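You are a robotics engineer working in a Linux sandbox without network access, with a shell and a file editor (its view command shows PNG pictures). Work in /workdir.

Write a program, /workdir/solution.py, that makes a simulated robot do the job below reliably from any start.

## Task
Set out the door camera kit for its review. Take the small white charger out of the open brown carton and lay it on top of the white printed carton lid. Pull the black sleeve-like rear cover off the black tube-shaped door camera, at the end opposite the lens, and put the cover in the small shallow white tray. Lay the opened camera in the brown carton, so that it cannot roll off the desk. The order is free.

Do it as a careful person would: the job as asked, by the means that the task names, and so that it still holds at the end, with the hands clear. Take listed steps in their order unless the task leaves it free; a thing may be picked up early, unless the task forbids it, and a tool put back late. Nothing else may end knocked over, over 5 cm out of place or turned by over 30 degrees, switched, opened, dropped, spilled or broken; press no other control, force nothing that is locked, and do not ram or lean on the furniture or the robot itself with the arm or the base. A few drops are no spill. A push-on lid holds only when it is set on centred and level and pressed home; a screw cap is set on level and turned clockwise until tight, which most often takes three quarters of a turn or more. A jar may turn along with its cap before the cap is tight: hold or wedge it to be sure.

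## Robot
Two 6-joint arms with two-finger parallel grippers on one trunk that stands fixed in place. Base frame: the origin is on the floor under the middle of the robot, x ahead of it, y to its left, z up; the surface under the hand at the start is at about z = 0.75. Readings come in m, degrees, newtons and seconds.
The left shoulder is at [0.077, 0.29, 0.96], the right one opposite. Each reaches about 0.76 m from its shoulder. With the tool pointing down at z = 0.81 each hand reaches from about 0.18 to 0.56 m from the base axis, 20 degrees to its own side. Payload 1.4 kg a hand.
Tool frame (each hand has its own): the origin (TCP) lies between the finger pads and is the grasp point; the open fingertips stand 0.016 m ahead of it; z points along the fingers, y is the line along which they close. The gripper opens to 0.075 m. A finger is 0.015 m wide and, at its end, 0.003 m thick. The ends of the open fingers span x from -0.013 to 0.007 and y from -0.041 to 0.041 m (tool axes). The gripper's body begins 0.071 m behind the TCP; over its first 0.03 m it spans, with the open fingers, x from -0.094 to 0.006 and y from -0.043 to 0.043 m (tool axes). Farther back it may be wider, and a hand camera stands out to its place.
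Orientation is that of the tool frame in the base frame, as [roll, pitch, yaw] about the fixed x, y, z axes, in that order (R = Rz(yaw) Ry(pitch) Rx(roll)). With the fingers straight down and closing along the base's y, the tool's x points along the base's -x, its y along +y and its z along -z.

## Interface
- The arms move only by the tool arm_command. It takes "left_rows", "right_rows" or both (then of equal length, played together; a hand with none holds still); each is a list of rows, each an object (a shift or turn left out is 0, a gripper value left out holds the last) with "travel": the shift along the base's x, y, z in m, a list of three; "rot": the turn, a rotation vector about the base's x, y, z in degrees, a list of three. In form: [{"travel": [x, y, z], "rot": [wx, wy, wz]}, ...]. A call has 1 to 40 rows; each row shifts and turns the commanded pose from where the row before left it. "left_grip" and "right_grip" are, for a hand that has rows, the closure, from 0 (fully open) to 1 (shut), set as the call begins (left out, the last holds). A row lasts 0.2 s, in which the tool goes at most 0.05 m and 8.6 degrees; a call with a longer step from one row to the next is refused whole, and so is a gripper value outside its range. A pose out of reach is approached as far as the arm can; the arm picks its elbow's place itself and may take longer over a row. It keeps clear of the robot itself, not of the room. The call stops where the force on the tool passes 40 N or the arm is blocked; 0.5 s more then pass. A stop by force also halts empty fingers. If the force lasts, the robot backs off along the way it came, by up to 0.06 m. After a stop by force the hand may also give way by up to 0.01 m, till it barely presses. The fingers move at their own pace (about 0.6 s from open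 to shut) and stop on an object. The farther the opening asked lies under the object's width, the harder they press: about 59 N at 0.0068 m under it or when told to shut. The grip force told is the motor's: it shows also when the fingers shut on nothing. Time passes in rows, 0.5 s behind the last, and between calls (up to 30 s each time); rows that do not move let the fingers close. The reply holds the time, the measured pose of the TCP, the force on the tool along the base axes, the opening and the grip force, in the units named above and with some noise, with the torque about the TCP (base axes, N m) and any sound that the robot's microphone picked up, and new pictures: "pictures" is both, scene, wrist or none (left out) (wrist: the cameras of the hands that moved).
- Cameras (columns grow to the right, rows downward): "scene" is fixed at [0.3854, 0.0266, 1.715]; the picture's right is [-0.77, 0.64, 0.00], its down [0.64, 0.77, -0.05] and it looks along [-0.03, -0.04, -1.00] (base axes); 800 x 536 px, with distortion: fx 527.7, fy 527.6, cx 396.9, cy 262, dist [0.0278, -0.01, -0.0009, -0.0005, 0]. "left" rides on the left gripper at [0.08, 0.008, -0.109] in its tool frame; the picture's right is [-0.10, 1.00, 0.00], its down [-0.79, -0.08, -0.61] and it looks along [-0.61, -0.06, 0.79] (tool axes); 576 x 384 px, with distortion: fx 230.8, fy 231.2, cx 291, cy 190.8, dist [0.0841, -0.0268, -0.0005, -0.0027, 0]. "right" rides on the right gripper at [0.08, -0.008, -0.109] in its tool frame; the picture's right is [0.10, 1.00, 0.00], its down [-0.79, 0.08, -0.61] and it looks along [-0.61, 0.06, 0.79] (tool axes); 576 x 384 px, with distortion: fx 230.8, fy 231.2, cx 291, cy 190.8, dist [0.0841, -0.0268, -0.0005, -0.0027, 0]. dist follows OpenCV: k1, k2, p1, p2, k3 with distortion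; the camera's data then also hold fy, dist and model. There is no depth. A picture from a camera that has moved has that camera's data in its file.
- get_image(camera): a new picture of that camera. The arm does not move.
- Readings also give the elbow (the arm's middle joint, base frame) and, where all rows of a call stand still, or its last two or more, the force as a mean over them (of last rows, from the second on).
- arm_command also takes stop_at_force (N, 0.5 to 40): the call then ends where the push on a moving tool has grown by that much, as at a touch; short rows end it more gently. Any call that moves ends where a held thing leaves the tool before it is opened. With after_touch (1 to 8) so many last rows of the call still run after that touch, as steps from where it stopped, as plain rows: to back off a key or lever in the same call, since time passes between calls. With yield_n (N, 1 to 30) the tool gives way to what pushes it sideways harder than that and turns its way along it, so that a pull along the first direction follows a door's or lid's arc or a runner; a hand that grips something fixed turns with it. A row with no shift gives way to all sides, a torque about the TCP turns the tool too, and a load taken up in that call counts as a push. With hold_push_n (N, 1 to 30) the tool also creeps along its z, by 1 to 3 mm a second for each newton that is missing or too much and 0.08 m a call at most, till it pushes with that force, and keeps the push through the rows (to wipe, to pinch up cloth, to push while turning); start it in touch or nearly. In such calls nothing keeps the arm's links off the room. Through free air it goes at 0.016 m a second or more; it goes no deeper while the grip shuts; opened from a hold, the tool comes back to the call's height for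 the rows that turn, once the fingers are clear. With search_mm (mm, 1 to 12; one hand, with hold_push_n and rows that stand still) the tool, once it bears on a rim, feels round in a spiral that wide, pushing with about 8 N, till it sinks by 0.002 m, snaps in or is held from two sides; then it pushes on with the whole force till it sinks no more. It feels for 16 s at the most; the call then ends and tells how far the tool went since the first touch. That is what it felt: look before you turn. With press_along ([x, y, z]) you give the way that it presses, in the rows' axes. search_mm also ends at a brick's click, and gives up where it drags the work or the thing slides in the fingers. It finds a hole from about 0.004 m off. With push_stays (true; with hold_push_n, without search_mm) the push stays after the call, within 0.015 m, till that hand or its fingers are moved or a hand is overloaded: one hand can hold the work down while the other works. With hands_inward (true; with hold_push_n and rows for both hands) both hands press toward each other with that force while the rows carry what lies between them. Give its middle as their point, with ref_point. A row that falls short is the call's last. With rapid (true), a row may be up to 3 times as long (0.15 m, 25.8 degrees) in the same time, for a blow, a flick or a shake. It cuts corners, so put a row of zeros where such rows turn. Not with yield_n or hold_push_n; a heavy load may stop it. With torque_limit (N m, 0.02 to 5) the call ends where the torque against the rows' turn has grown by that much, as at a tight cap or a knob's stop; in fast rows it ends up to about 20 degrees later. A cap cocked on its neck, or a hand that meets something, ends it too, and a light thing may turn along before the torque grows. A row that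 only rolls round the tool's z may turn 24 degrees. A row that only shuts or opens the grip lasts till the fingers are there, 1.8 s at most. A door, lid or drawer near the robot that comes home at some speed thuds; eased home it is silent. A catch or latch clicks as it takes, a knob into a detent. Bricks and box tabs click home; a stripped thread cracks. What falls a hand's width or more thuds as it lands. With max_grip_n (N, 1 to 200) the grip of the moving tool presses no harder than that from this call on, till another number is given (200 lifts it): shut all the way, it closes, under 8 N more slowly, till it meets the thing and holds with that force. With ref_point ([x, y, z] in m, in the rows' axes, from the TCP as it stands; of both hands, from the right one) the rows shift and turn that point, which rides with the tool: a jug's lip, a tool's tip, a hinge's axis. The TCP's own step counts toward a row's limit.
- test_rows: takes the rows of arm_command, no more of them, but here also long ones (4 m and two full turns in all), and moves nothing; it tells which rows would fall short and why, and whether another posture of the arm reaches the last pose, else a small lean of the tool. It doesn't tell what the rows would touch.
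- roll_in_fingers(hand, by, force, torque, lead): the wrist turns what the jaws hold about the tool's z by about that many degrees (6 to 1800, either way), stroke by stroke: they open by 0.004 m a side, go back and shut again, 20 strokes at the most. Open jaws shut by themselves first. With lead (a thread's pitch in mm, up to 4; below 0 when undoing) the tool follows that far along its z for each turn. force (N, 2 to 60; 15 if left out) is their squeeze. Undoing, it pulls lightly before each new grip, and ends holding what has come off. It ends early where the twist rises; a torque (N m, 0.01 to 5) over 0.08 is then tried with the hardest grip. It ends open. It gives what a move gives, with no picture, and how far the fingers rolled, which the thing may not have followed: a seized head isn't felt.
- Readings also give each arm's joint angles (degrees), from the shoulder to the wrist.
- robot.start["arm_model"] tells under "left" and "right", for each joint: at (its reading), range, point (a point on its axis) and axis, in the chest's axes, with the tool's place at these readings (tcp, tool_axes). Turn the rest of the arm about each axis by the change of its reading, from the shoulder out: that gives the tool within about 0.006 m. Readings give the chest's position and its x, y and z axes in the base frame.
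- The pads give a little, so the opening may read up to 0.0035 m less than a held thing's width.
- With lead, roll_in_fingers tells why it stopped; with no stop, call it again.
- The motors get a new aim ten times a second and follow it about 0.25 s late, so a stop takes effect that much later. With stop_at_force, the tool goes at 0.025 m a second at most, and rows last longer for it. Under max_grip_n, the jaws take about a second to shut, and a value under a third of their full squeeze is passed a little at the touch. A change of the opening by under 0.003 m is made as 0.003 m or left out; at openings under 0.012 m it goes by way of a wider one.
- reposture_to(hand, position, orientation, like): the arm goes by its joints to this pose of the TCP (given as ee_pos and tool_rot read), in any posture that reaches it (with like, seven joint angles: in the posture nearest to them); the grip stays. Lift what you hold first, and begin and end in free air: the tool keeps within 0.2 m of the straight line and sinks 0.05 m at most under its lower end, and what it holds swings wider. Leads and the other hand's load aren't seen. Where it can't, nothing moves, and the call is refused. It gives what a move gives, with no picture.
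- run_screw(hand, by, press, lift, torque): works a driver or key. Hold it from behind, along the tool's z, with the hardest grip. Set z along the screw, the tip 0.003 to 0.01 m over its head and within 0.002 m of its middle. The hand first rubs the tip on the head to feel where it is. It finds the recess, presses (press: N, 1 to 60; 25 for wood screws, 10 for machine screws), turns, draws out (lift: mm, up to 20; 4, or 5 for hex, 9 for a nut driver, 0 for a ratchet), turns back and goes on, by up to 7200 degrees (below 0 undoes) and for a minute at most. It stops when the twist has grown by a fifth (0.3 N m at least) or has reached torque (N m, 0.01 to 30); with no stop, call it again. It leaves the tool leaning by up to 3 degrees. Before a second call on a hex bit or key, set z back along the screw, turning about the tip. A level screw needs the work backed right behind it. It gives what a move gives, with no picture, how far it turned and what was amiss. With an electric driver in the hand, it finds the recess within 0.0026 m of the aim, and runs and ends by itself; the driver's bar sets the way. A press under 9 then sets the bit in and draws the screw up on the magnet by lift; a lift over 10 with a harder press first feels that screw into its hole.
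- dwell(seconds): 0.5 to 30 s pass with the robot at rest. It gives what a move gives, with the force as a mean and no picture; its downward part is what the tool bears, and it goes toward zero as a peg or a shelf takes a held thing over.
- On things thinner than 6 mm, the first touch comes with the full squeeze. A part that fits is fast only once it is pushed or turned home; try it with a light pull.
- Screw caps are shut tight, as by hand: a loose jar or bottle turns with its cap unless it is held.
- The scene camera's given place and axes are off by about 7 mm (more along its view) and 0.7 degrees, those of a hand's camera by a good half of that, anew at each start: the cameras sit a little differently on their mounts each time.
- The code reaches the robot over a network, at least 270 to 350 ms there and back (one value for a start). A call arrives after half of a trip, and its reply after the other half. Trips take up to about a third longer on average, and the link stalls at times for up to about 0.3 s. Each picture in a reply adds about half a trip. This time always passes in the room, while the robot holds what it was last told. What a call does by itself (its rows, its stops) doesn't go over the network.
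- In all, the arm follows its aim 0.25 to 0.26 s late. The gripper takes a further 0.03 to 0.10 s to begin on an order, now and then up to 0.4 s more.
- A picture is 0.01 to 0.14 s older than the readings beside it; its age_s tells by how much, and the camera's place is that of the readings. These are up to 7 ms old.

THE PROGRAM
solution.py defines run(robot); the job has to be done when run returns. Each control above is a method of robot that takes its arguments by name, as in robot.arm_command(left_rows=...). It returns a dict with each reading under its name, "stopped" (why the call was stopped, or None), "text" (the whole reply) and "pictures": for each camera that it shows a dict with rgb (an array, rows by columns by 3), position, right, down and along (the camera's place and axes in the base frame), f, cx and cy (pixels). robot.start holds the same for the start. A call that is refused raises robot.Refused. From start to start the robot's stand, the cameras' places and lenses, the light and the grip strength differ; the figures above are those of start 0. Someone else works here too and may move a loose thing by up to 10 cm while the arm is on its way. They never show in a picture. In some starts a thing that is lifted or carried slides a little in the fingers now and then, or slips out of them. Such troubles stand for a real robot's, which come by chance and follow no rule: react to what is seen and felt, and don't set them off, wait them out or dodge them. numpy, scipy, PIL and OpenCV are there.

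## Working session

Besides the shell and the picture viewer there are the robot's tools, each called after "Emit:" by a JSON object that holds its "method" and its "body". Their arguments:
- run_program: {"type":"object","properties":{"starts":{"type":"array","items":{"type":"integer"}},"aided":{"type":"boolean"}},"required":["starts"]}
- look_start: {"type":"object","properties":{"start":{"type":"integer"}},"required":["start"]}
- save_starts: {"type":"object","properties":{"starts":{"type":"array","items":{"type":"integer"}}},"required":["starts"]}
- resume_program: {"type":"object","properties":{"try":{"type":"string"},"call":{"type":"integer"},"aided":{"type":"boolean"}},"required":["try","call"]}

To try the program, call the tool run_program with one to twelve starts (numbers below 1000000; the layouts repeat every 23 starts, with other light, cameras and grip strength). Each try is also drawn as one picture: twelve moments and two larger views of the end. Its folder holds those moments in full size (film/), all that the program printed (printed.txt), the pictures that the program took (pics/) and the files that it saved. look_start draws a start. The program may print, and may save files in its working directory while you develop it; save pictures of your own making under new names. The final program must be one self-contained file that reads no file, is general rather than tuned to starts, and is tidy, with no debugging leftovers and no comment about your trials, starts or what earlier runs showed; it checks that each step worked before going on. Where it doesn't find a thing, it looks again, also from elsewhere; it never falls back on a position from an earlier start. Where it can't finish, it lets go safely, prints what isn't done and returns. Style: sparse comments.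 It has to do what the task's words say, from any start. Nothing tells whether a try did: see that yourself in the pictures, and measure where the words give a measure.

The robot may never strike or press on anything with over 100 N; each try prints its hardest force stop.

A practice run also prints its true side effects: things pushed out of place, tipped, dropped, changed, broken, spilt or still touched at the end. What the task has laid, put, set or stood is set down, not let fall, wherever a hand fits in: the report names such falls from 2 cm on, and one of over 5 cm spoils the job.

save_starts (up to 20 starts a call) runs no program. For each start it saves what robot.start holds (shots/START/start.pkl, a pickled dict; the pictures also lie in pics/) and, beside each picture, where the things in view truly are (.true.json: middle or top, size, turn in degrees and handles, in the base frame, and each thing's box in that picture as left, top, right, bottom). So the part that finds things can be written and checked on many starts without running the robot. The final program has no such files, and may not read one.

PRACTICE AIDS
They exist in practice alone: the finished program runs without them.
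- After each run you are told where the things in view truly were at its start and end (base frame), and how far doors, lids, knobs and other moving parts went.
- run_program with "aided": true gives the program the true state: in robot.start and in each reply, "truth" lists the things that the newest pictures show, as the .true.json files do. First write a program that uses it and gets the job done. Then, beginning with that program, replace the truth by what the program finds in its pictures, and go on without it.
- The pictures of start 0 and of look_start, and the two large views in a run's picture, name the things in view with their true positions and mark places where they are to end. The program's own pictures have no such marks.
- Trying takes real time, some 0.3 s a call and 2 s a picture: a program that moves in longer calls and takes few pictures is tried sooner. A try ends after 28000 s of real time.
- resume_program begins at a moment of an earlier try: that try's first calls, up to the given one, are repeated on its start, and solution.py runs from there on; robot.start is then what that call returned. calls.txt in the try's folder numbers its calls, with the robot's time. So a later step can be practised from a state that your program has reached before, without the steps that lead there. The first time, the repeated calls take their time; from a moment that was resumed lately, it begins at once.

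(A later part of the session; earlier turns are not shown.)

```bash
cd /workdir; cat src/b_vision.py
```

```text
# ---------------------------------------------------------------- pictures

# How red, green and blue change, in proportion, from outside an edge to its inside;
# the fourth number tells how much the opposite change counts.
BLACK = np.array([-2.2, -0.6, 1.0, -1])
WHITE = np.array([-3.0, 0.5, 4.0, -1])
GREY = np.array([-4.0, 0.0, 4.0, -1])
DARK = np.array([-0.8, -0.8, -0.8, -1])
TEAL = np.array([-2.5, 1.0, 0.5, -1])
BROWN = np.array([1.5, -1.0, -1.8, -1])
METAL = np.array([-0.8, -0.8, -0.8, 1])
CARD = np.array([-1.3, -1.3, -1.3, 0.5])
DARK_IN = {None: BLACK, "carton": GREY, "lid": DARK, "tray": DARK}
PALE = ("lid", "tray", "charger")
PATCHES = {"carton": (BROWN, 0.08), "lid": (WHITE, 0.09), "tray": (WHITE, 0.06), "charger": (WHITE, 0.04),
           "camera": (BLACK, 0.055), "opened camera": (BLACK, 0.05), "cover": (BLACK, 0.035)}
STRIPE = (-0.064, 0.064, -0.042, -0.023, 0.022)
PRINTED_RING = (-0.040, 0.011, 0.022)
FAR_SPREAD = (0.01, 0.01, 0.001, 0.01, 0.01, 8)
NEAR_SPREAD = (0.015, 0.015, 0.008, 3, 3, 8)
LEAST_SCORE = {"lid": 0.62, "carton": 0.42, "tray": 0.58, "charger": 0.66, "camera": 0.55, "opened camera": 0.45, "cover": 0.5}


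class View:
    def __init__(self, picture, shift=0.0):
        u, _, vt = np.linalg.svd(np.c_[picture["right"], picture["down"], picture["along"]])
        self.camera = Pose(np.array(picture["position"]) + shift, u @ vt)
        self.focal = np.array([picture["f"], picture.get("fy", picture["f"])])
        self.centre = np.array([picture["cx"], picture["cy"]])
        self.lens = picture.get("dist", np.zeros(5))
        rgb = cv2.GaussianBlur(picture["rgb"].astype(np.float32), (0, 0), 0.7) + 8
        self.pixels = np.dstack([rgb, np.ones(rgb.shape[:2], np.float32)])

    def project(self, points):
        local = (points - self.camera.p) @ self.camera.R
        depth = np.maximum(local[..., 2], np.maximum(np.hypot(local[..., 0], local[..., 1]) / 1.9, 1e-3))
        x, y = local[..., 0] / depth, local[..., 1] / depth
        k1, k2, p1, p2, k3 = self.lens
        r = x * x + y * y
        gain = 1 + r * (k1 + r * (k2 + r * k3))
        return np.stack([x * gain + 2 * p1 * x * y + p2 * (r + 2 * x * x),
                         y * gain + 2 * p2 * x * y + p1 * (r + 2 * y * y)], -1) * self.focal + self.centre

    def sample(self, pixels):
        """Colours at a grid of places in the picture, and whether it shows them."""
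        values = cv2.remap(self.pixels, pixels.astype(np.float32), None, cv2.INTER_LINEAR, borderValue=(8, 8, 8, 0))
        return values[..., :3], values[..., 3] > 0.99

    def hide(self, points, margin=3):
        hull = cv2.convexHull(np.round(self.project(points)).astype(np.int32))
        shown = self.pixels[..., 3].copy()
        cv2.fillConvexPoly(shown, hull, 0)
        cv2.polylines(shown, [hull], True, 0, 2 * margin)
        self.pixels[..., 3] = shown

    def pixel_size(self, point):
        return norm(point - self.camera.p) / self.focal[0]


def across(tangents):
    return tangents[:, ::-1] * [1, -1] / np.maximum(np.linalg.norm(tangents, axis=1, keepdims=True), 1e-12)


def silhouette(parts, eye, spacing, screens=()):
    """Points and tangents along the outline of convex parts, anticlockwise, where no screen meets it."""
    axis = np.vstack(parts).mean(0) - eye
    basis = turn(heading_of(axis), 0, -math.degrees(math.asin(axis[2] / norm(axis))))[:, [2, 1, 0]]

    def flat(points):
        local = (points - eye) @ basis
        return local[:, :2] / local[:, 2:] * norm(axis)

    rings = []
    for part in [*parts, *screens]:
        ring = part[cv2.convexHull(flat(part).astype(np.float32), returnPoints=False).ravel()]
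        rings.append(np.vstack([ring, ring[:1]]))
    flats = [flat(ring) for ring in rings]
    sides = [np.diff(corners, axis=0) for corners in flats]
    points, tangents = [], []
    for k, ring in enumerate(rings[:len(parts)]):
        lengths = np.linalg.norm(sides[k], axis=1)
        ends = np.cumsum(lengths)
        places = np.arange(spacing / 2, ends[-1], spacing)
        side = np.searchsorted(ends, places)
        along = np.diff(ring, axis=0)[side] / lengths[side, None]
        on_ring = ring[side + 1] - along * (ends[side] - places)[:, None]
        free, on_flat = np.ones(len(side), bool), flat(on_ring)
        for other in set(range(len(rings))) - {k}:
            normals = across(sides[other])
            free &= (on_flat @ normals.T - (flats[other][1:] * normals).sum(1)).max(1) > (1e-4 if other < k else -1e-4)
        points.append(on_ring[free])
        tangents.append(along[free])
    return np.vstack(points), np.vstack(tangents)


def border(x0, x1, y0, y1, z, spacing):
    """Points and tangents along a level rectangle, anticlockwise from above."""
    xs, ys = (np.linspace(a, b, 2 * math.ceil((b - a) / spacing) + 1)[1::2] for a, b in ((x0, x1), (y0, y1)))
    points = [(x, y, z) for y in (y0, y1) for x in xs] + [(x, y, z) for x in (x0, x1) for y in ys]
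    return np.array(points), np.repeat([[1, 0, 0], [-1, 0, 0], [0, -1, 0], [0, 1, 0]], [len(xs)] * 2 + [len(ys)] * 2, 0)


def rim(name, inset, z, spacing):
    x, y = BOXES[name][0] / 2 - inset, BOXES[name][1] / 2 - inset
    return border(-x, x, -y, y, z, spacing)


def seen_over_rim(points, eye):
    """Which points in the carton's frame its walls leave in sight."""
    x, y, z = BOXES["carton"]
    through = points + (eye - points) * np.maximum(z - points[:, 2:], 0) / np.maximum(eye[2] - points[:, 2:], 1e-3)
    return (points[:, 2] > z) | (np.abs(through[:, :2]) < [x / 2 - 0.004, y / 2 - 0.004]).all(1)


def edges(name, box=None, box_pose=None):
    """The model of a thing on the desk or in a box: it gives its edges' points, tangents and colours."""
    def model(pose, eye, spacing):
        local = pose.inv(eye)
        if name == "carton":
            points, tangents = rim(name, 0.002, 0.002, spacing)
            seen = seen_over_rim(points, local)
            groups = [(*rim(name, 0.001, BOXES[name][2], spacing), CARD), (points[seen], tangents[seen], DARK)]
        elif name == "tray":
            groups = [(*rim(name, 0, BOXES[name][2], spacing), WHITE)]
        elif name == "lid":
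            groups = [(*silhouette(SHAPES[name], local, spacing), WHITE), (*border(*STRIPE, spacing), TEAL)]
        elif "camera" in name:
            ring, *body = SHAPES[name]
            groups = [(*silhouette(body, local, spacing, [ring]), DARK_IN[box])]
            if local[0] - LENS[0, 0] < -0.35 * norm(local - LENS[0]):
                groups += [(*silhouette([LENS], local, spacing), DARK), (*silhouette([ring], local, spacing), METAL),
                           (*silhouette([body[2][:24]], local, spacing, [ring, *body[:2]]), DARK)]
            else:
                groups.append((*silhouette([ring], local, spacing, body), GREY))
        else:
            groups = [(*silhouette(SHAPES[name], local, spacing), WHITE if name in PALE else DARK_IN[box])]
        points, tangents = pose(np.vstack([g[0] for g in groups])), np.vstack([g[1] for g in groups]) @ pose.R.T
        colours = np.vstack([np.tile(g[2], (len(g[0]), 1)) for g in groups])
        seen = seen_over_rim(box_pose.inv(points), box_pose.inv(eye)) if box == "carton" else np.ones(len(points), bool)
        return (points[seen], tangents[seen], colours[seen]) if seen.sum() > 0.3 * len(seen) else (points, tangents, colours)
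    return model


def rear_end(pose, eye, spacing):
    """The model of the cover seen end-on: a dark disc round a darker hole."""
    outlines = [silhouette([lathe((0.018, radius))], pose.inv(eye), radius / 6) for radius in (0.0155, 0.0069)]
    points, tangents = map(np.vstack, zip(*outlines))
    return pose(points), tangents @ pose.R.T, np.tile(DARK, (len(points), 1))


def fingertips(opening):
    def model(pose, eye, spacing):
        outlines = [silhouette([finger], pose.inv(eye), 0.0015) for finger in fingers(opening, 3)]
        points, tangents = map(np.vstack, zip(*outlines))
        near = points[:, 2] > FINGER[2][0] + 0.0005
        return pose(points[near]), tangents[near] @ pose.R.T, np.tile(DARK, (near.sum(), 1))
    return model


def response(change, colours):
    """How well changes of colour across edges agree with what is expected there."""
    colours = colours.astype(np.float32)
    signed = np.einsum("ijk,ik->ij", change, colours[:, :3])
    return np.maximum(signed, -colours[:, 3:] * signed)


def fit(view, model, pose, spread, reach):
    """Moves a pose until the model's edges lie on the picture's; returns the share of them that do, and it.

    spread tells how far the pose may shift along, and turn about, the base axes.
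    """
    size = view.pixel_size(pose.p)
    stiffness = np.r_[spread[:3], np.radians(spread[3:])] ** -2.0
    amounts, share, now = np.zeros(6), 0.0, pose
    for width in [*np.geomspace(max(reach / size, 2.5), 2.5, 6), 2.5, 2.5]:
        points, tangents, colours = model(now, view.camera.p, max(0.002, 2 * size))
        if len(points) < 8:
            return 0.0, pose
        at, rows = view.project(points), np.arange(len(points))
        normals = -across(view.project(points + 1e-4 * tangents) - at)
        steps = np.arange(-math.ceil(width) - 2, math.ceil(width) + 2.1, 0.5)
        rgb, shown = view.sample(at[:, None] + steps[:, None] * normals[:, None])
        steps, shown = steps[2:-2], shown[:, :-4] & shown[:, 4:]
        strength = response((rgb[:, :-4] - rgb[:, 4:]) / rgb.mean(1, keepdims=True), colours) * shown
        peaks = (strength[:, 1:-1] >= np.maximum(strength[:, :-2], strength[:, 2:])) & shown[:, :-2] & shown[:, 2:]
        merit = np.tanh(np.maximum(strength[:, 1:-1], 0) / 0.8) * peaks * np.exp(-(steps[1:-1] / width) ** 2)
        best = merit.argmax(1)
        a, b, c = (strength[rows, best + k] for k in range(3))
        offsets = steps[best + 1] + 0.25 * np.clip((c - a) / np.maximum(2 * b - a - c, 1e-6), -1, 1)
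        trust = np.tanh(np.maximum(b, 0) / 0.25) * peaks[rows, best]
        axes = np.eye(3)[:, None]
        motions = np.concatenate([axes + 0 * points, np.cross(axes, points - now.p)])
        slopes = ((view.project(points + 1e-4 * motions) - at) * normals).sum(2).T / 1e-4
        step = np.zeros(6)
        for _ in range(4):
            weights = 0.3 * trust / (1 + ((offsets - slopes @ step) / (0.5 * width)) ** 2) ** 2
            step = np.linalg.solve(slopes.T * weights @ slopes + np.diag(stiffness),
                                   slopes.T * weights @ offsets - amounts * stiffness)
        amounts += step
        now = Pose(pose.p + amounts[:3], spin(amounts[3:]) @ pose.R)
        agreement = trust * np.exp(-((offsets - slopes @ step) / max(1.2, 0.0012 / size)) ** 2)
        share = agreement.sum() / max(shown[:, len(steps) // 2].sum(), 0.6 * len(at))
    return share, now


def plane_map(view, plane, cell, count):
    """The logarithms of the colours on a square of a plane, and where the picture shows it."""
    grid = np.arange(-count, count + 1) * cell
    rgb, shown = view.sample(view.project(plane(np.stack(np.broadcast_arrays(grid[:, None], grid, 0.0), -1))))
    return np.log(cv2.GaussianBlur(rgb, (0, 0), 0.7)), shown


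def scan(view, model, poses, plane, radius):
    """Slides each pose about along a plane; returns the best score and place of each."""
    cell, count, pad = 0.002, round(radius / 0.002), 55
    logs, shown = plane_map(view, plane, cell, count + pad)
    stride, logs, shown = [len(logs), 1], logs.reshape(-1, 3), shown.ravel()
    shifts = np.array(list(itertools.product(range(-count, count + 1, 2), repeat=2)))
    starts = (shifts + count + pad) @ stride
    eye, found = plane.inv(view.camera.p), []

    def on_plane(points):
        rays = plane.inv(points) - eye
        return eye[:2] - rays[:, :2] * eye[2] / rays[:, 2:]

    for pose in poses if shown[starts].any() else []:
        points, tangents, colours = model(pose, view.camera.p, 0.007)
        at = on_plane(points)
        normals = across(on_plane(points + 1e-4 * tangents) - at)
        inner, outer = (np.clip(np.round((at + side * normals) / cell), -pad, pad).astype(int) @ stride
                        for side in (-0.004, 0.004))
        inner, outer = inner[:, None] + starts, outer[:, None] + starts
        seen = shown[inner] & shown[outer]
        votes = np.tanh(response(logs.take(inner, 0) - logs.take(outer, 0), colours) / 0.6) * seen
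        scores = votes.sum(0) / np.maximum(seen.sum(0), 0.7 * len(at) + 1e-6)
        found.append((scores.max(), pose + plane.R[:, :2] @ shifts[scores.argmax()] * cell))
    return found


def patches(view, name, centre, radius, count=10):
    """Places on the desk whose colour stands out from their surroundings as the thing's does."""
    colour, size = PATCHES[name]
    cell, half = 0.003, round(radius / 0.003) + 20
    logs, shown = plane_map(view, Pose([*centre[:2], DESK + 0.015]), cell, half)
    logs[~shown] = np.median(logs[shown], 0) if shown.any() else 0
    blobs = cv2.GaussianBlur(logs @ colour[:3].astype(np.float32), (0, 0), size / cell / 4)
    ring = [np.roll(blobs, np.round(size / cell * turn(h)[:2, 0]).astype(int), (0, 1)) for h in range(0, 360, 30)]
    contrast = (blobs - np.sort(ring, 0)[-3]) * shown
    peaks = np.argwhere((contrast == cv2.dilate(contrast, np.ones((15, 15)))) & (contrast > 0.1))
    peaks = sorted((p for p in peaks if np.abs(p - half).max() * cell < radius), key=lambda p: -contrast[tuple(p)])
    return [centre[:2] + (p - half) * cell for p in peaks[:count]]


def overlap(view, name, pose, box, world):
    """How well the patch of the thing's colour in the picture covers its shape and no more."""
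    def painted(parts):
        mask = np.zeros(view.pixels.shape[:2], np.uint8)
        for part in parts:
            cv2.fillConvexPoly(mask, cv2.convexHull(np.round(view.project(part) * 8).astype(np.int32)), 1, shift=3)
        return mask

    def carton_face(at, z):
        return painted([at(rim("carton", 0.002, z, 0.005)[0])])

    top = BOXES["carton"][2]
    shape = carton_face(pose, 0) & carton_face(pose, top) if name == "carton" else painted(map(pose, SHAPES[name]))
    shown = (view.pixels[..., 3] > 0) & (carton_face(world[box], top) > 0 if box == "carton" else True)
    gap = cv2.distanceTransform(1 - shape, cv2.DIST_L2, 3) * view.pixel_size(pose.p)
    inner, outer = (np.log(view.pixels[part & shown, :3]) for part in (gap == 0, (gap > 0.002) & (gap < 0.014)))
    if min(len(inner), len(outer)) < 20:
        return 0.0
    red, _, blue = np.median(inner, 0)
    darker = np.median(outer[:, 0]) - np.percentile(inner[:, 0], 80 if name in PALE else 50)
    if name == "carton":
        toned = red - blue > 0.3
    else:
        limit = {True: -0.5, False: 0.3}[box == "carton"]
        toned = abs(red - blue) < 0.35 and (darker < limit) == (name in PALE)
    if not toned:
        return -0.5
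    colour = DARK if name == "carton" else WHITE if name in PALE else DARK_IN[box]
    inner, outer = inner @ colour[:3], outer @ colour[:3]
    between = (np.median(inner) + np.median(outer)) / 2
    return (inner > between).mean() - (outer > between).mean()


def postures(name, box, world):
    """All the ways in which a thing can rest."""
    half, full = np.arange(0, 180, 7.5), np.arange(0, 360, 7.5)
    if name in BOXES:
        return [turn(h) for h in (full if name == "lid" else half)]
    if name == "cover":
        return [turn(h) for h in half[::2]] + [turn(0, 0, 90)]
    if name == "charger":
        leaning = [turn(world[box].heading + h, 0, LEAN) for h in (0, 90, 180, 270)] if box == "carton" else []
        return leaning + [turn(h) @ R for h in full[::2] for R in (turn(), turn(0, 90))] + [turn(h, 0, -90) for h in half[::2]]
    return [turn(h, 0, -3) for h in full]


def possible(name, pose, box, world):
    if name in BOXES:
        return True
    if box_under(pose.p, world) != box:
        return False
    if box == "carton" and name == "charger" and 0.5 < -pose.R[2, 0] < 0.97:
        return not within(pose([-0.032, 0, 0]), box, world[box], 0.02)
    if box == "carton":
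        return all(within(end, box, world[box], -0.002) for end in pose(np.vstack(SHAPES[name]))[::5])
    return box != "lid" or name != "cover" or norm((pose.p - world[box](PRINTED_RING))[:2]) > 0.018


def candidates(view, name, world, box, centre, radius, heights=(0,)):
    """Rough places of a thing around a centre, in a box or on the desk."""
    found = []
    for floor in floor_of(box, world) + np.array(heights):
        poses = [resting(name, centre, R, floor) for R in postures(name, box, world)]
        plane = Pose([*centre[:2], floor + (BOXES[name][2] if name in BOXES else 0.017)])
        found += scan(view, edges(name, box, world.get(box)), poses, plane, radius)
    return sorted([(score, pose, box) for score, pose in found if possible(name, pose, box, world)], key=lambda f: -f[0])


def alike(a, b, shift, degrees):
    return norm(a.p - b.p) < shift and norm(angle_between(a.R, b.R)) < degrees


def best_fit(view, name, world, rough, spread):
    """Fits the likeliest of the rough places, favouring the one known; returns the best one's score and pose."""
    def favour(pose):
        return 0.06 * (name in world and alike(pose, world[name], 0.035, 25))

    best, tried = (0.0, None), []
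    for score, pose, box in sorted(rough, key=lambda f: -f[0] - 2 * favour(f[1])):
        if len(tried) < 8 and not any(alike(pose, other, 0.012, 12) for other in tried):
            tried.append(pose)
            share, pose = fit(view, edges(name, box, world.get(box)), pose, spread, 0.007)
            best = max(best, ((score + share + overlap(view, name, pose, box, world)) / 3 + favour(pose), pose), key=lambda f: f[0])
    return best


def search(view, name, world, centre, radius, ruled_out=()):
    """The pose of a thing within a radius of a centre, on the desk or in a box; None if it isn't seen."""
    from_afar = view.pixel_size(np.r_[centre[:2], DESK]) > 0.0015
    spread, heights = (FAR_SPREAD, (0,)) if from_afar else (NEAR_SPREAD, (-0.012, 0, 0.012))
    rough = []
    for spot in patches(view, name, centre, radius) if radius > 0.04 else [centre]:
        rough += candidates(view, name, world, None, spot, 0.04, heights)[:4 if radius > 0.04 else None]
    for box in BOXES if name not in BOXES else ():
        if box in world and norm((world[box].p - centre)[:2]) < radius + 0.04 and (name != "charger" or box == "carton"):
            rough += candidates(view, name, world, box, world[box].p, 0.06)
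    rough = [f for f in rough if all(norm((f[1].p - place)[:2]) > 0.03 for place in ruled_out)]
    score, pose = best_fit(view, name, world, rough, spread)
    return pose if score > LEAST_SCORE[name] + (0.15 if radius <= 0.04 else 0) else None


def track(view, model, pose, radius):
    """Finds a thing again that is known to lie near a pose; None if it doesn't."""
    ray = view.camera.p - pose.p
    square = turn(heading_of(ray), 0, -math.degrees(math.asin(ray[2] / norm(ray))))[:, [1, 2, 0]]
    rough = []
    for depth in (-0.01, 0, 0.01):
        middle = pose.p + depth * square[:, 2]
        rough += scan(view, model, [Pose(middle, turn(h) @ pose.R) for h in (-8, 0, 8)], Pose(middle, square), radius)
    starts = [pose] + [start for _, start in sorted(rough, key=lambda f: -f[0])[:3]]
    share, seen = max((fit(view, model, start, NEAR_SPREAD, 0.007) for start in starts), key=lambda f: f[0])
    return seen if share > 0.5 else None


def lid_top(view, pose):
    logs, shown = plane_map(view, pose * Pose([0, 0, BOXES["lid"][2]]), 0.002, 31)
    return cv2.GaussianBlur(logs.mean(2), (0, 0), 1.0)[:, 11:-11], shown[:, 11:-11]


def lying_on_lid(view, pose, bare):
    """Where something pale lies on the lid, by what has changed since it was seen bare."""
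    top, shown = lid_top(view, pose)
    shown = cv2.erode((shown & bare[1]).astype(np.uint8), np.ones((7, 7))) > 0
    if shown.mean() < 0.6:
        return None
    change = (top - bare[0] - np.median((top - bare[0])[shown])) * shown
    change -= cv2.GaussianBlur(change, (0, 0), 12)
    if not 0.045 < (np.abs(change) > 0.18).mean() < 0.4:
        return None
    x, y = (np.argwhere(change > 0.1).mean(0) - [31, 20]) * 0.002
    return pose * Pose([x, y, FLOORS["lid"] + 0.011])
```

```bash
cd /workdir; cat src/c_motion.py
```

```text
# ---------------------------------------------------------------- reach and room

JOINT_RANGE = np.array([[-148, 173], [-88, 118], [20, 175], [-88, 88], [2, 178], [-118, 118]])
FULL_OPENING = 0.075
PAD = np.array([-0.004, 0, 0.003])
GRIPPER = block(-0.094, 0.007, 0.09, -0.1, -0.06)
HAND_CAMERA = block(0.072, 0.104, 0.045, -0.135, -0.1)
FINGER_POINTS = np.array([(x, y, z) for z in np.arange(0.016, -0.06, -0.008)
                          for back, thick in [[np.interp(-z, [-s[0] for s in FINGER], [s[k] for s in FINGER]) for k in (1, 3)]]
                          for x in np.linspace(back, 0.007, 4) for y in (0, thick)])
HOLD_AT = {"charger": -0.016, "cover": 0.0, "camera": -0.018, "opened camera": -0.018}
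TOO_HARD = 30


class Load:
    """A thing between the fingers, which centre it and turn it square to themselves."""

    def __init__(self, name, pose, hand_pose):
        grip = hand_pose.inv * pose
        axis = max((1, 2), key=lambda k: abs(grip.R[1, k]))
        square = spin(np.cross(grip.R[:, axis] * np.sign(grip.R[1, axis]), [0, 1, 0]))
        self.name, self.grip = name, Pose(grip.p * [1, 0, 1], square @ grip.R)
        self.width = {"charger": 0.0375 if axis == 1 else 0.0215, "cover": 0.030}.get(name, 0.0235)

    @property
    def points(self):
        return self.grip(POINTS[self.name])

    @property
    def tilt(self):
        """How far the fingers lean toward the thing's rear end when it is level."""
        return math.degrees(math.atan2(self.grip.R[2, 0], -self.grip.R[0, 0]))


def shoulder(hand):
    return np.array([0.06, 0.3 * SIDE[hand], 0.96])


def bearing(hand, point):
    return heading_of(point - shoulder(hand))


def reach_margin(hand, pose):
    """Degrees left to the nearest joint limit in this pose of the tool; below 0 if out of reach."""
    upper, fore = 0.264, 0.2522
    wrist = pose([-0.044, 0, -0.1663]) - shoulder(hand)
    azimuth = heading_of(wrist)
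    m = turn(-azimuth) @ pose.R
    pitch = math.atan2(-m[2, 2], m[0, 2])
    out = math.hypot(wrist[0], wrist[1]) - 0.02 - 0.074 * math.cos(pitch)
    high = wrist[2] + 0.074 * math.sin(pitch)
    c = (out * out + high * high - upper ** 2 - fore ** 2) / (2 * upper * fore)
    if abs(c) >= 1:
        return -20 - 100 * (abs(c) - 1)
    bend = math.acos(c)
    lift = math.atan2(out, high) - math.atan2(fore * math.sin(bend), upper + fore * math.cos(bend))
    q = np.degrees([0, lift, bend, pitch - lift - bend, math.asin(np.clip(m[1, 2], -1, 1)),
                    math.atan2(m[1, 0], m[1, 1])]) + [-SIDE[hand] * azimuth, 0, 13.8, 76.2, 90, 0]
    return min((q - JOINT_RANGE[:, 0]).min(), (JOINT_RANGE[:, 1] - q).min())


def within_reach(hand, pose):
    """The pose, drawn in toward the shoulder where that brings it within reach."""
    inward = -turn(bearing(hand, pose.p))[:, 0]
    return next((pose + d * inward for d in np.arange(0, 0.1, 0.005) if reach_margin(hand, pose + d * inward) > 3), pose)


def hand_points(opening):
    return np.vstack([(FINGER_POINTS + [0, opening / 2, 0]) * [1, side, 1] for side in (-1, 1)] + [GRIPPER, HAND_CAMERA])


def obstacles(world, box=None):
    """Upright slabs (pose, half sizes, top) for the known things; the box to be reached into is hollow."""
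    slabs = []
    for name, pose in world.items():
        frame = Pose(pose.p, turn(pose.heading))
        points = frame.inv(pose(POINTS[name]))
        low, high = points.min(0), points.max(0)
        middle, (x, y, _), top = Pose(frame((low + high) / 2), frame.R), (high - low) / 2, pose.p[2] + high[2]
        if name == box != "lid":
            for side in (-1, 1):
                slabs.append((middle * Pose([side * (x + 0.008), 0, 0]), (0.01, y), top))
                slabs.append((middle * Pose([0, side * (y + 0.008), 0]), (x, 0.01), top))
        else:
            slabs.append((middle, (x, y), top))
    return slabs


def gaps(points, slabs):
    least = np.ones(len(points))
    for frame, half, top in slabs:
        beyond = np.c_[np.abs((points - frame.p) @ frame.R[:, :2]) - half, points[:, 2] - top]
        least = np.minimum(least, np.linalg.norm(np.maximum(beyond, 0), axis=1) + np.minimum(beyond.max(1), 0))
    return least


def strain(hand, pose, opening, slabs):
    """What speaks against a pose of the tool: joints near their limits, the hand near other things."""
    margin = min(reach_margin(hand, pose), reach_margin(hand, pose + 0.04 * UP))
    if margin < 0:
        return math.inf
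    local = hand_points(opening)
    points = pose(local)
    lacking = 0.15 * np.linalg.norm(local, axis=1) - np.minimum(gaps(points, slabs), points[:, 2] - DESK)
    return (max(0, 22 - margin) / 8) ** 2 + (max(0, lacking.max()) / 0.004) ** 2


def cheapest(options, further_cost):
    """The best of (cost, option) pairs, with a further cost that is reckoned only where it matters."""
    best = (TOO_HARD, None)
    for cost, option in sorted(options, key=lambda o: o[0]):
        if cost >= best[0]:
            break
        best = min(best, (cost + further_cost(option), option), key=lambda o: o[0])
    return best


def viewpoint(hand, point, heading):
    """A pose from which the hand's camera sees a place on the desk well clear of the fingers."""
    options = []
    for tilt, roll in itertools.product(range(10, 50, 5), range(-20, 21, 5)):
        R = tool(heading, tilt, roll)
        pose = Pose([point[0], point[1], DESK + 0.02] - R @ [0.015, 0, 0.135], R)
        options.append(((tilt / 20) ** 2 + (roll / 12) ** 2 + (max(0, 16 - reach_margin(hand, pose)) / 6) ** 2, pose))
    return min(options, key=lambda o: o[0])[1]


def can_pull(hand, load):
    return hand == "left" and load.name == "camera" and 15 < load.tilt < 48


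def set_down(hand, load, world, box, spot, heading, span):
    """Cost and pose of the tool for laying a load on a spot, its heading within a span of the given one."""
    floor, options = floor_of(box, world), []
    slabs = obstacles(world, box)
    sides = [slab for slab in slabs if slab[2] > floor + 0.001]
    for swing, tilt, roll in itertools.product(range(-180, 180, 15), range(-12, 61, 4), (0, -8, 8, -16, 16, -26, 26)):
        if abs(wrap(heading + swing - bearing(hand, spot))) < 115:
            R = tool(heading + swing, tilt, roll)
            axis = R @ load.grip.R[:, 0]
            lean = math.degrees(math.asin(min(1, abs(axis[2])))) / (6 if "camera" in load.name else 24)
            off = abs(wrap(heading_of(axis) - heading))
            off = off if load.name == "camera" else min(off, 180 - off)
            options.append((lean ** 2 + (off / span) ** 2 + (roll / (12 if load.name == "charger" else 20)) ** 2, R))

    def placed(R):
        thing = resting(load.name, spot, R @ load.grip.R, floor)
        lengthwise = POINTS[load.name][:, 0]
        return thing * Pose([-(lengthwise.min() + lengthwise.max()) / 2, 0, 0]) * load.grip.inv

    def further_cost(R):
        pose = placed(R)
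        cost = strain(hand, pose, load.width + 0.01, slabs)
        return cost if cost > TOO_HARD else cost + (max(0, 0.008 - gaps(pose(load.points), sides).min()) / 0.003) ** 2

    cost, R = cheapest(options, further_cost)
    if R is None:
        return cost, None
    pose = placed(R)
    return cost, pose + (floor - pose(load.points)[:, 2].min()) * UP


def set_down_in_goal(hand, load, world):
    box = GOALS[load.name]
    span = {"carton": 15, "tray": 40, "lid": 100}[box]
    return set_down(hand, load, world, box, world[box].p, world[box].heading, span)


def set_down_on_desk(hand, load, world):
    """Lays a load on the bare desk between the boxes, turned for the hand that takes it next."""
    corners = np.array([world[box].p for box in BOXES if box in world])
    shares = np.array(list(itertools.product(range(1, 6), repeat=len(corners))))
    spots = shares @ corners / shares.sum(1, keepdims=True)
    spots = spots[gaps(spots, obstacles(world)) > 0.06]
    taker = "right" if load.name == "cover" else "left"
    for spot in sorted(spots, key=lambda spot: max(norm(spot - shoulder(h)) for h in HANDS))[:12:3]:
        _, pose = set_down(hand, load, world, None, spot, bearing(taker, spot), 50)
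        if pose:
            return pose
    return None


def choose_grasp(hand, name, world):
    """Cost and (pose of the tool, opening) of the best grasp, with an eye to where the thing goes next."""
    pose, others = world[name], {other: at for other, at in world.items() if other != name}
    slabs = obstacles(others, box_under(pose.p, world))
    floor = pose(POINTS[name])[:, 2].min()
    if name == "charger":
        headings = heading_of(min(pose.R.T[1:], key=lambda axis: abs(axis[2]))) + np.array([-90, 90])
    else:
        headings = np.arange(0, 360, 30) if abs(pose.R[2, 0]) > 0.7 else pose.heading + np.array([0, 180])
    options = []
    for heading, tilt, roll, room in itertools.product(headings, range(-10, 51, 5), (0, -6, 6, -13, 13, -22, 22), (0.03, 0.018)):
        if abs(wrap(heading - bearing(hand, pose.p))) < 120:
            R = tool(heading, tilt, roll)
            grasp = Pose(pose([HOLD_AT[name], 0, 0]) - R @ PAD, R)
            opening = Load(name, pose, grasp).width + room
            rise = max(0, floor + 0.004 - grasp(hand_points(opening)[:-16])[:, 2].min())
            wish = (tilt - 30) / 9 if "camera" in name else tilt / 30
            cost = wish ** 2 + (rise / 0.006) ** 2 + (roll / (8 if name == "charger" else 18)) ** 2 + 3 * (room < 0.03)
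            cost += strain(hand, grasp + rise * UP, opening, slabs)
            options.append((cost, (grasp + rise * UP, opening)))
    onward = {}

    def further_cost(option):
        load = Load(name, pose, option[0])
        key = round(load.tilt)
        if key not in onward:
            if can_pull(hand, load):
                load.name, others_left = "opened camera", {box: others[box] for box in BOXES}
            else:
                others_left = others
            onward[key] = set_down_in_goal(hand, load, others_left)[0] if load.name in GOALS else TOO_HARD
        return min(onward[key], 15)

    return cheapest(options, further_cost)


# ---------------------------------------------------------------- the arms

OVER_ALL = DESK + 0.085


class Arms:
    def __init__(self, robot):
        self.robot, self.reading = robot, robot.start
        self.aim = {hand: self.pose(hand) for hand in HANDS}
        self.held = {}
        self.mount_error = {hand: self.calibrate(hand) for hand in HANDS}

    def pose(self, hand):
        R = Rotation.from_euler("xyz", self.reading[hand + "_tool_rot"], degrees=True).as_matrix()
        return Pose(self.reading[hand + "_ee_pos"], R)

    def opening(self, hand):
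        return self.reading[hand + "_opening"]

    def calibrate(self, hand):
        """How far from their given place the hand's camera sees the fingertips."""
        pose, view = self.pose(hand), View(self.reading["pictures"][hand])
        share, seen = fit(view, fingertips(self.opening(hand)), pose, [0.006] * 3 + [0.01] * 3, 0.012)
        return pose.inv(seen.p) if share > 0.5 else np.zeros(3)

    def view(self, camera):
        if camera == "scene":
            return View(self.robot.get_image(camera="scene")["pictures"]["scene"])
        self.play({camera: [self.aim[camera]]}, pictures="wrist")
        pose = self.pose(camera)
        view = View(self.reading["pictures"][camera], -pose.R @ self.mount_error[camera])
        for part in [*fingers(self.opening(camera)), GRIPPER * [1, 1.5, 1]]:
            view.hide(pose(part))
        if camera in self.held:
            load = self.held[camera]
            view.hide(pose(load.grip(np.vstack(SHAPES[load.name]))), 5)
        return view

    def play(self, paths, **options):
        """Runs lists of poses, one row each, and checks that nothing was met or lost."""
        count = max(map(len, paths.values()))
        for first in range(0, count, 40):
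            rows = {hand + "_rows": [] for hand in paths}
            for (hand, path), k in itertools.product(paths.items(), range(first, min(count, first + 40))):
                pose, before = path[min(k, len(path) - 1)], self.aim[hand]
                rows[hand + "_rows"].append({"travel": (pose.p - before.p).tolist(),
                                             "rot": angle_between(pose.R, before.R).tolist()})
                self.aim[hand] = pose
            try:
                self.reading = self.robot.arm_command(**rows, **options)
                stopped = self.reading["stopped"]
            except self.robot.Refused as refusal:
                stopped = str(refusal)
            if stopped:
                self.aim.update({hand: self.pose(hand) for hand in paths})
            lost = [hand for hand in self.held if self.opening(hand) < 0.012]
            if lost:
                raise Retry(" and ".join(f"the {self.held.pop(hand).name} slipped out" for hand in lost))
            if stopped:
                raise Retry(f"the arm was stopped: {stopped}")

    @staticmethod
    def line(start, goal, step=0.015):
        twist = angle_between(goal.R, start.R)
        count = max(1, math.ceil(norm(goal.p - start.p) / step), math.ceil(norm(twist) / 8.2))
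        return [Pose(start.p + t * (goal.p - start.p), spin(np.radians(t * twist)) @ start.R)
                for t in np.arange(1, count + 1) / count]

    def raised(self, hand, pose):
        points = np.vstack([hand_points(self.opening(hand)), *([self.held[hand].points] if hand in self.held else [])])
        return pose + max(0, OVER_ALL - pose(points)[:, 2].min()) * UP

    def route(self, hand, goal):
        """Up, across and down, turning the tool the way round that the wrist allows."""
        def angles(pose):
            h, roll, dip = Rotation.from_matrix(pose.R * [-1, 1, -1]).as_euler("ZXY", degrees=True)
            return np.array([bearing(hand, pose.p) + wrap(h - bearing(hand, pose.p)), -dip, roll])

        if norm(self.aim[hand].p - self.pose(hand).p) > 0.035:
            self.aim[hand] = self.pose(hand)
        start = self.aim[hand]
        a, b = angles(start), angles(goal)
        count = max(1, math.ceil(norm(goal.p - start.p) / 0.03), math.ceil(np.abs(b - a).sum() / 8))
        across_top = [within_reach(hand, self.raised(hand, Pose(start.p + t * (goal.p - start.p), tool(*(a + t * (b - a))))))
                      for t in np.linspace(0, 1, count + 1)]
        path = self.line(start, across_top[0])
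        for pose in [*across_top, across_top[-1]]:
            path += self.line(path[-1], pose, 0.04)
        return path + self.line(path[-1], within_reach(hand, goal))

    def travel(self, hand, goal, opening=None):
        options = {} if opening is None else {hand + "_grip": max(0, 1 - opening / FULL_OPENING)}
        self.play({hand: self.route(hand, goal)}, **options)

    def shift(self, hand, by, step=0.015):
        self.play({hand: self.line(self.aim[hand], self.aim[hand] + by, step)})

    def settle(self, hand, goal, tries=1):
        """Corrects the aim until the soft joints have brought the tool to the goal; returns what is left."""
        for _ in range(tries):
            now, aim = self.pose(hand), self.aim[hand]
            if norm(goal.p - now.p) < 0.002 and norm(angle_between(goal.R, now.R)) < 2 or norm(aim.p - now.p) > 0.035:
                break
            self.play({hand: self.line(aim, Pose(aim.p + goal.p - now.p, goal.R @ now.R.T @ aim.R), 0.008)})
        return norm(goal.p - self.pose(hand).p)

    def jaws(self, hand, opening):
        self.play({hand: [self.aim[hand]] * 3}, **{hand + "_grip": max(0, 1 - opening / FULL_OPENING)})

    def grip(self, hand, load):
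        """Shuts the fingers, and keeps them shut only on something as wide as the load."""
        before = self.opening(hand)
        self.jaws(hand, 0)
        width = self.opening(hand)
        if abs(width - load.width) > 0.0032:
            self.jaws(hand, before)
            raise Retry(f"the fingers shut to {width * 1000:.0f} mm, which is not the {load.name}")
        self.held[hand] = load

    def release(self, hand):
        self.jaws(hand, self.held.pop(hand).width + 0.012)

    def stand_by(self, *hands):
        """Takes empty hands out of the scene camera's way, and loaded ones back over the desk."""
        paths = {}
        for hand in hands or HANDS:
            if hand in self.held:
                goal = Pose([0.40, -0.25 if hand == "right" else 0.06, 0.86], tool(-40 * SIDE[hand], 35))
            else:
                goal = Pose([0.24, 0.50 * SIDE[hand], 0.98], tool(45 * SIDE[hand], 10))
            if norm(self.pose(hand).p - goal.p) > 0.035:
                paths[hand] = self.route(hand, goal)
        if paths:
            self.play(paths)
```

```bash
cd /workdir; cat src/d_job.py; cat dev/spy.py
```

```text
# ---------------------------------------------------------------- the job

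MIDDLE = np.array([0.5, 0.0, DESK])
LOOKOUTS = [np.array([x, y, DESK]) for x, y in ((0.45, 0), (0.55, 0.2), (0.6, -0.15), (0.33, -0.18), (0.35, 0.18), (0.45, -0.35))]
PULLING_POSE = Pose([0.46, -0.06, 0.85], turn(-100, 18, -14))
NEEDS = {"charger": ("lid",), "camera": ("carton", "tray"), "opened camera": ("carton",), "cover": ("tray",)}


class Job:
    def __init__(self, robot):
        self.arms = Arms(robot)
        self.world = {}
        self.things = ["charger", "camera"]
        self.tries = dict.fromkeys(NEEDS, 0)
        self.ruled_out = {name: [] for name in SHAPES}
        self.bare_lid = None

    def undone(self):
        return [name for name in self.things
                if name not in self.world or box_under(self.world[name].p, self.world) != GOALS.get(name, "")]

    # ---- looking

    def note(self, name, pose):
        """Takes down a new place; what lies in a box has gone along with it."""
        if name in BOXES and name in self.world:
            old = self.world[name]
            if name != "lid" and abs(wrap(pose.heading - old.heading)) > 90:
                pose = Pose(pose.p, turn(180) @ pose.R)
            for thing in self.things:
                if thing in self.world and within(self.world[thing].p, name, old):
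                    self.world[thing] = pose * old.inv * self.world[thing]
        self.world[name] = pose

    def find(self, view, name, centre, radius):
        """Looks where a thing was last, then farther round a centre."""
        world, pose = self.world, None
        taken = [] if name in BOXES else [world[other].p for other in self.things if other != name and other in world]
        if name in world:
            pose = search(view, name, world, world[name].p, 0.04, self.ruled_out[name] + taken)
        if not pose and name == "charger" and self.bare_lid and "lid" in world:
            pose = lying_on_lid(view, world["lid"], self.bare_lid)
        return pose or search(view, name, world, centre, radius, self.ruled_out[name] + taken)

    def inspect(self, hand, name, centre, heading=None):
        """Looks for a thing from above with a hand's camera, again if it has moved; tells whether it is found."""
        self.arms.stand_by(OTHER[hand])
        for _ in range(3):
            self.arms.travel(hand, viewpoint(hand, centre, bearing(hand, centre) if heading is None else heading))
            view, wrist = self.arms.view(hand), Pose(self.arms.pose(hand).p)
            boxes = [box for box in BOXES if box != name and box in self.world and norm(self.world[box].p - centre) < 0.08]
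            for each in [*boxes, name]:
                pose = self.find(view, each, centre, 0.15)
                if pose and each in BOXES:
                    # Boxes stand level, so their seeming lean is that of the soft wrist.
                    level = wrist * Pose([0, 0, 0], turn(pose.heading) @ pose.R.T) * wrist.inv
                    view.camera, pose = level * view.camera, level * pose
                if pose:
                    self.note(each, pose)
            if not pose or norm((pose.p - centre)[:2]) < 0.04:
                return bool(pose)
            centre = pose.p
        return False

    def confirm(self, hand, name, heading=None):
        place = self.world[name].p
        if not self.inspect(hand, name, place, heading):
            self.ruled_out[name].append(place)
            del self.world[name]
            raise Retry(f"the {name} is not where it was thought to be")

    def survey(self, names):
        """Finds things with the scene camera, and those that it misses with the hands' cameras."""
        self.arms.stand_by()
        view = self.arms.view("scene")
        for name in names:
            pose = self.find(view, name, MIDDLE, 0.45)
            if pose:
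                self.note(name, pose)
            elif not self.hunt(name):
                print(f"The {name} is nowhere to be seen.")
                self.world.pop(name, None)
                self.ruled_out[name].clear()
            if pose and name == "lid" and not self.bare_lid:
                self.bare_lid = lid_top(view, pose)

    def hunt(self, name):
        hands = [hand for hand in HANDS if hand not in self.arms.held] or HANDS
        spots = [self.world[name].p, *LOOKOUTS] if name in self.world else LOOKOUTS
        return any(self.inspect(min(hands, key=lambda hand: norm(spot - shoulder(hand))), name, spot) for spot in spots)

    def follow(self, hand, name, grasp, radius):
        """Looks at the thing about to be taken, and moves the grasp along with it."""
        old, box = self.world[name], box_under(self.world[name].p, self.world)
        new = track(self.arms.view(hand), edges(name, box, self.world.get(box)), old, radius)
        if not new:
            raise Retry(f"the {name} is no longer under the hand")
        self.world[name], hold = new, [HOLD_AT[name], 0, 0]
        return Pose(new(hold), turn(angle_between(new.R, old.R)[2])) * (grasp - old(hold))

    # ---- handling

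    def pick(self, name):
        arms = self.arms
        hand = min(HANDS, key=lambda hand: choose_grasp(hand, name, self.world)[0])
        self.confirm(hand, name)
        _, choice = choose_grasp(hand, name, self.world)
        if not choice:
            raise Retry(f"the {hand} hand cannot get at the {name}")
        grasp, opening = choice
        arms.travel(hand, grasp + 0.055 * UP, opening)
        for height, radius in ((0.055, 0.035), (0.022, 0.012)):
            arms.settle(hand, grasp + height * UP)
            grasp = self.follow(hand, name, grasp, radius)
        arms.settle(hand, grasp + 0.01 * UP)
        if arms.settle(hand, grasp, tries=3) > 0.008:
            raise Retry(f"the fingers did not get round the {name}")
        arms.grip(hand, Load(name, self.world[name], Pose(arms.pose(hand).p, grasp.R)))
        del self.world[name]

    def take_cover(self):
        """Holds the camera out and grips its cover from behind; returns the cover's pose."""
        arms, camera = self.arms, self.arms.held["left"]
        arms.travel("left", PULLING_POSE * camera.grip.inv)
        arms.settle("left", PULLING_POSE * camera.grip.inv)
        cover = arms.pose("left") * camera.grip * Pose([COVER_AT, 0, 0])
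        grip, back = Pose([0.009, 0, -0.002], tool(180, 98 - camera.tilt)), cover.R[:, 0]
        arms.travel("right", cover * grip + 0.055 * back, 0.064)
        try:
            for gap, radius in ((0.055, 0.04), (0.025, 0.015)):
                arms.settle("right", cover * grip + gap * back)
                seen = track(arms.view("right"), rear_end, cover, radius)
                if not seen:
                    raise Retry("the cover is not in sight")
                cover = cover + seen([0.018, 0, 0]) - cover([0.018, 0, 0])
            arms.settle("right", cover * grip + 0.01 * back)
            arms.settle("right", cover * grip, tries=2)
            arms.grip("right", Load("cover", cover, arms.pose("right")))
        except Retry:
            arms.shift("right", 0.06 * back)
            raise
        return cover

    def pull_cover(self):
        arms, held, camera = self.arms, self.arms.held, self.arms.held["left"]
        cover = self.take_cover()
        back, before = cover.R[:, 0], arms.pose("right").p - arms.pose("left").p
        try:
            arms.shift("right", 0.085 * back, 0.005)
        except Retry as trouble:
            print(f"While pulling, {trouble}.")
        drawn = (arms.pose("right").p - arms.pose("left").p - before) @ back
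        if "pop" in arms.reading.get("heard", "") or len(held) == 2 and drawn > 0.03:
            camera.name, self.things = "opened camera", ["charger", "opened camera", "cover"]
            return
        if list(held) == ["right"]:
            held["right"].name, held["right"].grip = "camera", held["right"].grip * Pose([-COVER_AT, 0, 0])
        else:
            held.pop("right", None)
            arms.jaws("right", 0.064)
            arms.shift("right", 0.06 * back)
        raise Retry("the cover did not come off")

    def lay(self, hand, pose):
        """Lowers a load until it bears, and lets go."""
        arms, load = self.arms, self.arms.held[hand]
        arms.travel(hand, pose + 0.055 * UP)
        for height in (0.055, 0.025, 0.01, -0.003, -0.009, -0.015):
            arms.settle(hand, pose + height * UP)
            above = arms.pose(hand).p[2] - pose.p[2]
            if height < 0 and above > height + 0.003:
                break
        if above > 0.02:
            raise Retry(f"the {load.name} did not come down")
        arms.release(hand)
        thing = pose * load.grip
        self.world[load.name] = resting(load.name, thing.p, turn(thing.heading), pose(load.points)[:, 2].min())

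    def put_down(self, hand, box):
        """Lays a load in a box, or on the desk where this hand cannot, and sees that it lies there."""
        load, pose = self.arms.held[hand], None
        if box and box not in self.world:
            self.survey([box])
        if box in self.world:
            _, pose = set_down_in_goal(hand, load, self.world)
        if pose:
            self.confirm(hand, box, facing(pose))
            _, pose = set_down_in_goal(hand, load, self.world)
        self.arms.stand_by(OTHER[hand])
        pose = pose or set_down_on_desk(hand, load, self.world)
        if not pose:
            raise Retry(f"there is no room for the {load.name}")
        self.lay(hand, pose)
        self.confirm(hand, load.name, facing(pose))

    def step(self):
        """Does what the desk calls for next; tells whether there was anything to do."""
        if self.arms.held:
            hand = min(self.arms.held)
            load = self.arms.held[hand]
            if can_pull(hand, load):
                self.pull_cover()
            else:
                self.put_down(hand, GOALS.get(load.name))
            return True
        self.survey([*BOXES, *self.things])
        names = [name for name in self.undone() if self.tries[name] < 6]
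        if not names:
            return False
        name = min(names, key=lambda name: self.tries[name] // 3)
        missing = [each for each in (name, *NEEDS[name]) if each not in self.world]
        self.tries[name] += 3 if missing else 1
        if missing:
            raise Retry(f"the {missing[0]} was not found")
        self.pick(name)
        return True

    def finish(self):
        """Sets down whatever is still held, clears the hands and tells what is not done."""
        for hand in sorted(self.arms.held):
            with contextlib.suppress(Retry):
                self.put_down(hand, None)
        with contextlib.suppress(Retry):
            self.arms.stand_by()
        for name in self.undone():
            print("Not done:", f"the {name} is not in or on the {GOALS[name]}." if name in GOALS else "the camera is not opened.")


def run(robot):
    job = Job(robot)
    for _ in range(30):
        try:
            if not job.step():
                break
        except Retry as trouble:
            print(f"Looking again: {trouble}.")
    job.finish()


# ======== dev logging
import pickle, inspect as _inspect, time as _time, traceback as _tb
LOG = []
def _tag():
    out = []
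    for f in _inspect.stack(0)[2:]:
        if f.function in ('pick','put_down','pull_cover','lay','survey','hunt','inspect','follow','confirm','take_cover','stand_by','grip','release','settle','travel','shift','view','finish'):
            L = f.frame.f_locals
            out.append(f.function + (':' + L['name'] if f.function in ('pick','inspect','hunt') else ':' + L['load'].name if f.function=='put_down' and 'load' in L else ''))
    return '/'.join(out[::-1])
class Spy:
    def __init__(s, robot):
        s.r = robot; s.start = robot.start; s.Refused = robot.Refused
        LOG.append(dict(tag='start', call='start', kw={}, r=dict(robot.start), notes=[]))
    def __getattr__(s, k):
        def f(**kw):
            r = getattr(s.r, k)(**kw)
            r2 = {a: b for a, b in r.items() if a != 'text'}
            LOG.append(dict(tag=_tag(), call=k, kw={a: b for a, b in kw.items() if 'rows' not in a}, r=r2, notes=[], aim={h: (JOB[0].arms.aim[h].p, JOB[0].arms.aim[h].R) for h in HANDS}))
            return {a: b for a, b in r.items() if a != 'truth'}
        return f
JOB = []
_ji = Job.__init__
def _init(self, robot): JOB.append(self); _ji(self, robot)
Job.__init__ = _init
def _p(p): return None if p is None else (p.p, p.R)
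_bf = best_fit
def best_fit(view, name, world, rough, spread):
    q, p = _bf(view, name, world, rough, spread)
    LOG[-1]['notes'].append(dict(kind='fit', name=name, score=q, pose=_p(p), cam=_p(view.camera), world={k: _p(v) for k, v in world.items()})); return q, p
_tr = track
def track(view, model, pose, radius):
    global fit
    f0 = fit; rec = []
    def f(*a): r = f0(*a); rec.append(r); return r
    fit = f
    try: p = _tr(view, model, pose, radius)
    finally: fit = f0
    q, b = max(rec, key=lambda r: r[0])
    pts = model(b, view.camera.p, 0.003)[0]
    LOG[-1]['notes'].append(dict(kind='track', score=q, pose=_p(b), prior=_p(pose), cam=_p(view.camera), pts=pts)); return p
_ll = lying_on_lid
def lying_on_lid(view, pose, bare):
    p = _ll(view, pose, bare); LOG[-1]['notes'].append(dict(kind='onlid', score=float(p is not None), pose=_p(p), lid=_p(pose), cam=_p(view.camera))); return p
_run = run
_print = print
def print(*a):
    _print(f'[{len(LOG)-1}]', *a); LOG[-1]['notes'].append(dict(kind='print', text=' '.join(map(str, a))))
def run(robot):
    t = _time.process_time()
    try: _run(Spy(robot))
    except Exception: _print(_tb.format_exc()[-900:])
    _print(f'calls {len(LOG)} cpu {_time.process_time()-t:.0f}')
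    pickle.dump(LOG, open('log.pkl', 'wb'))
```

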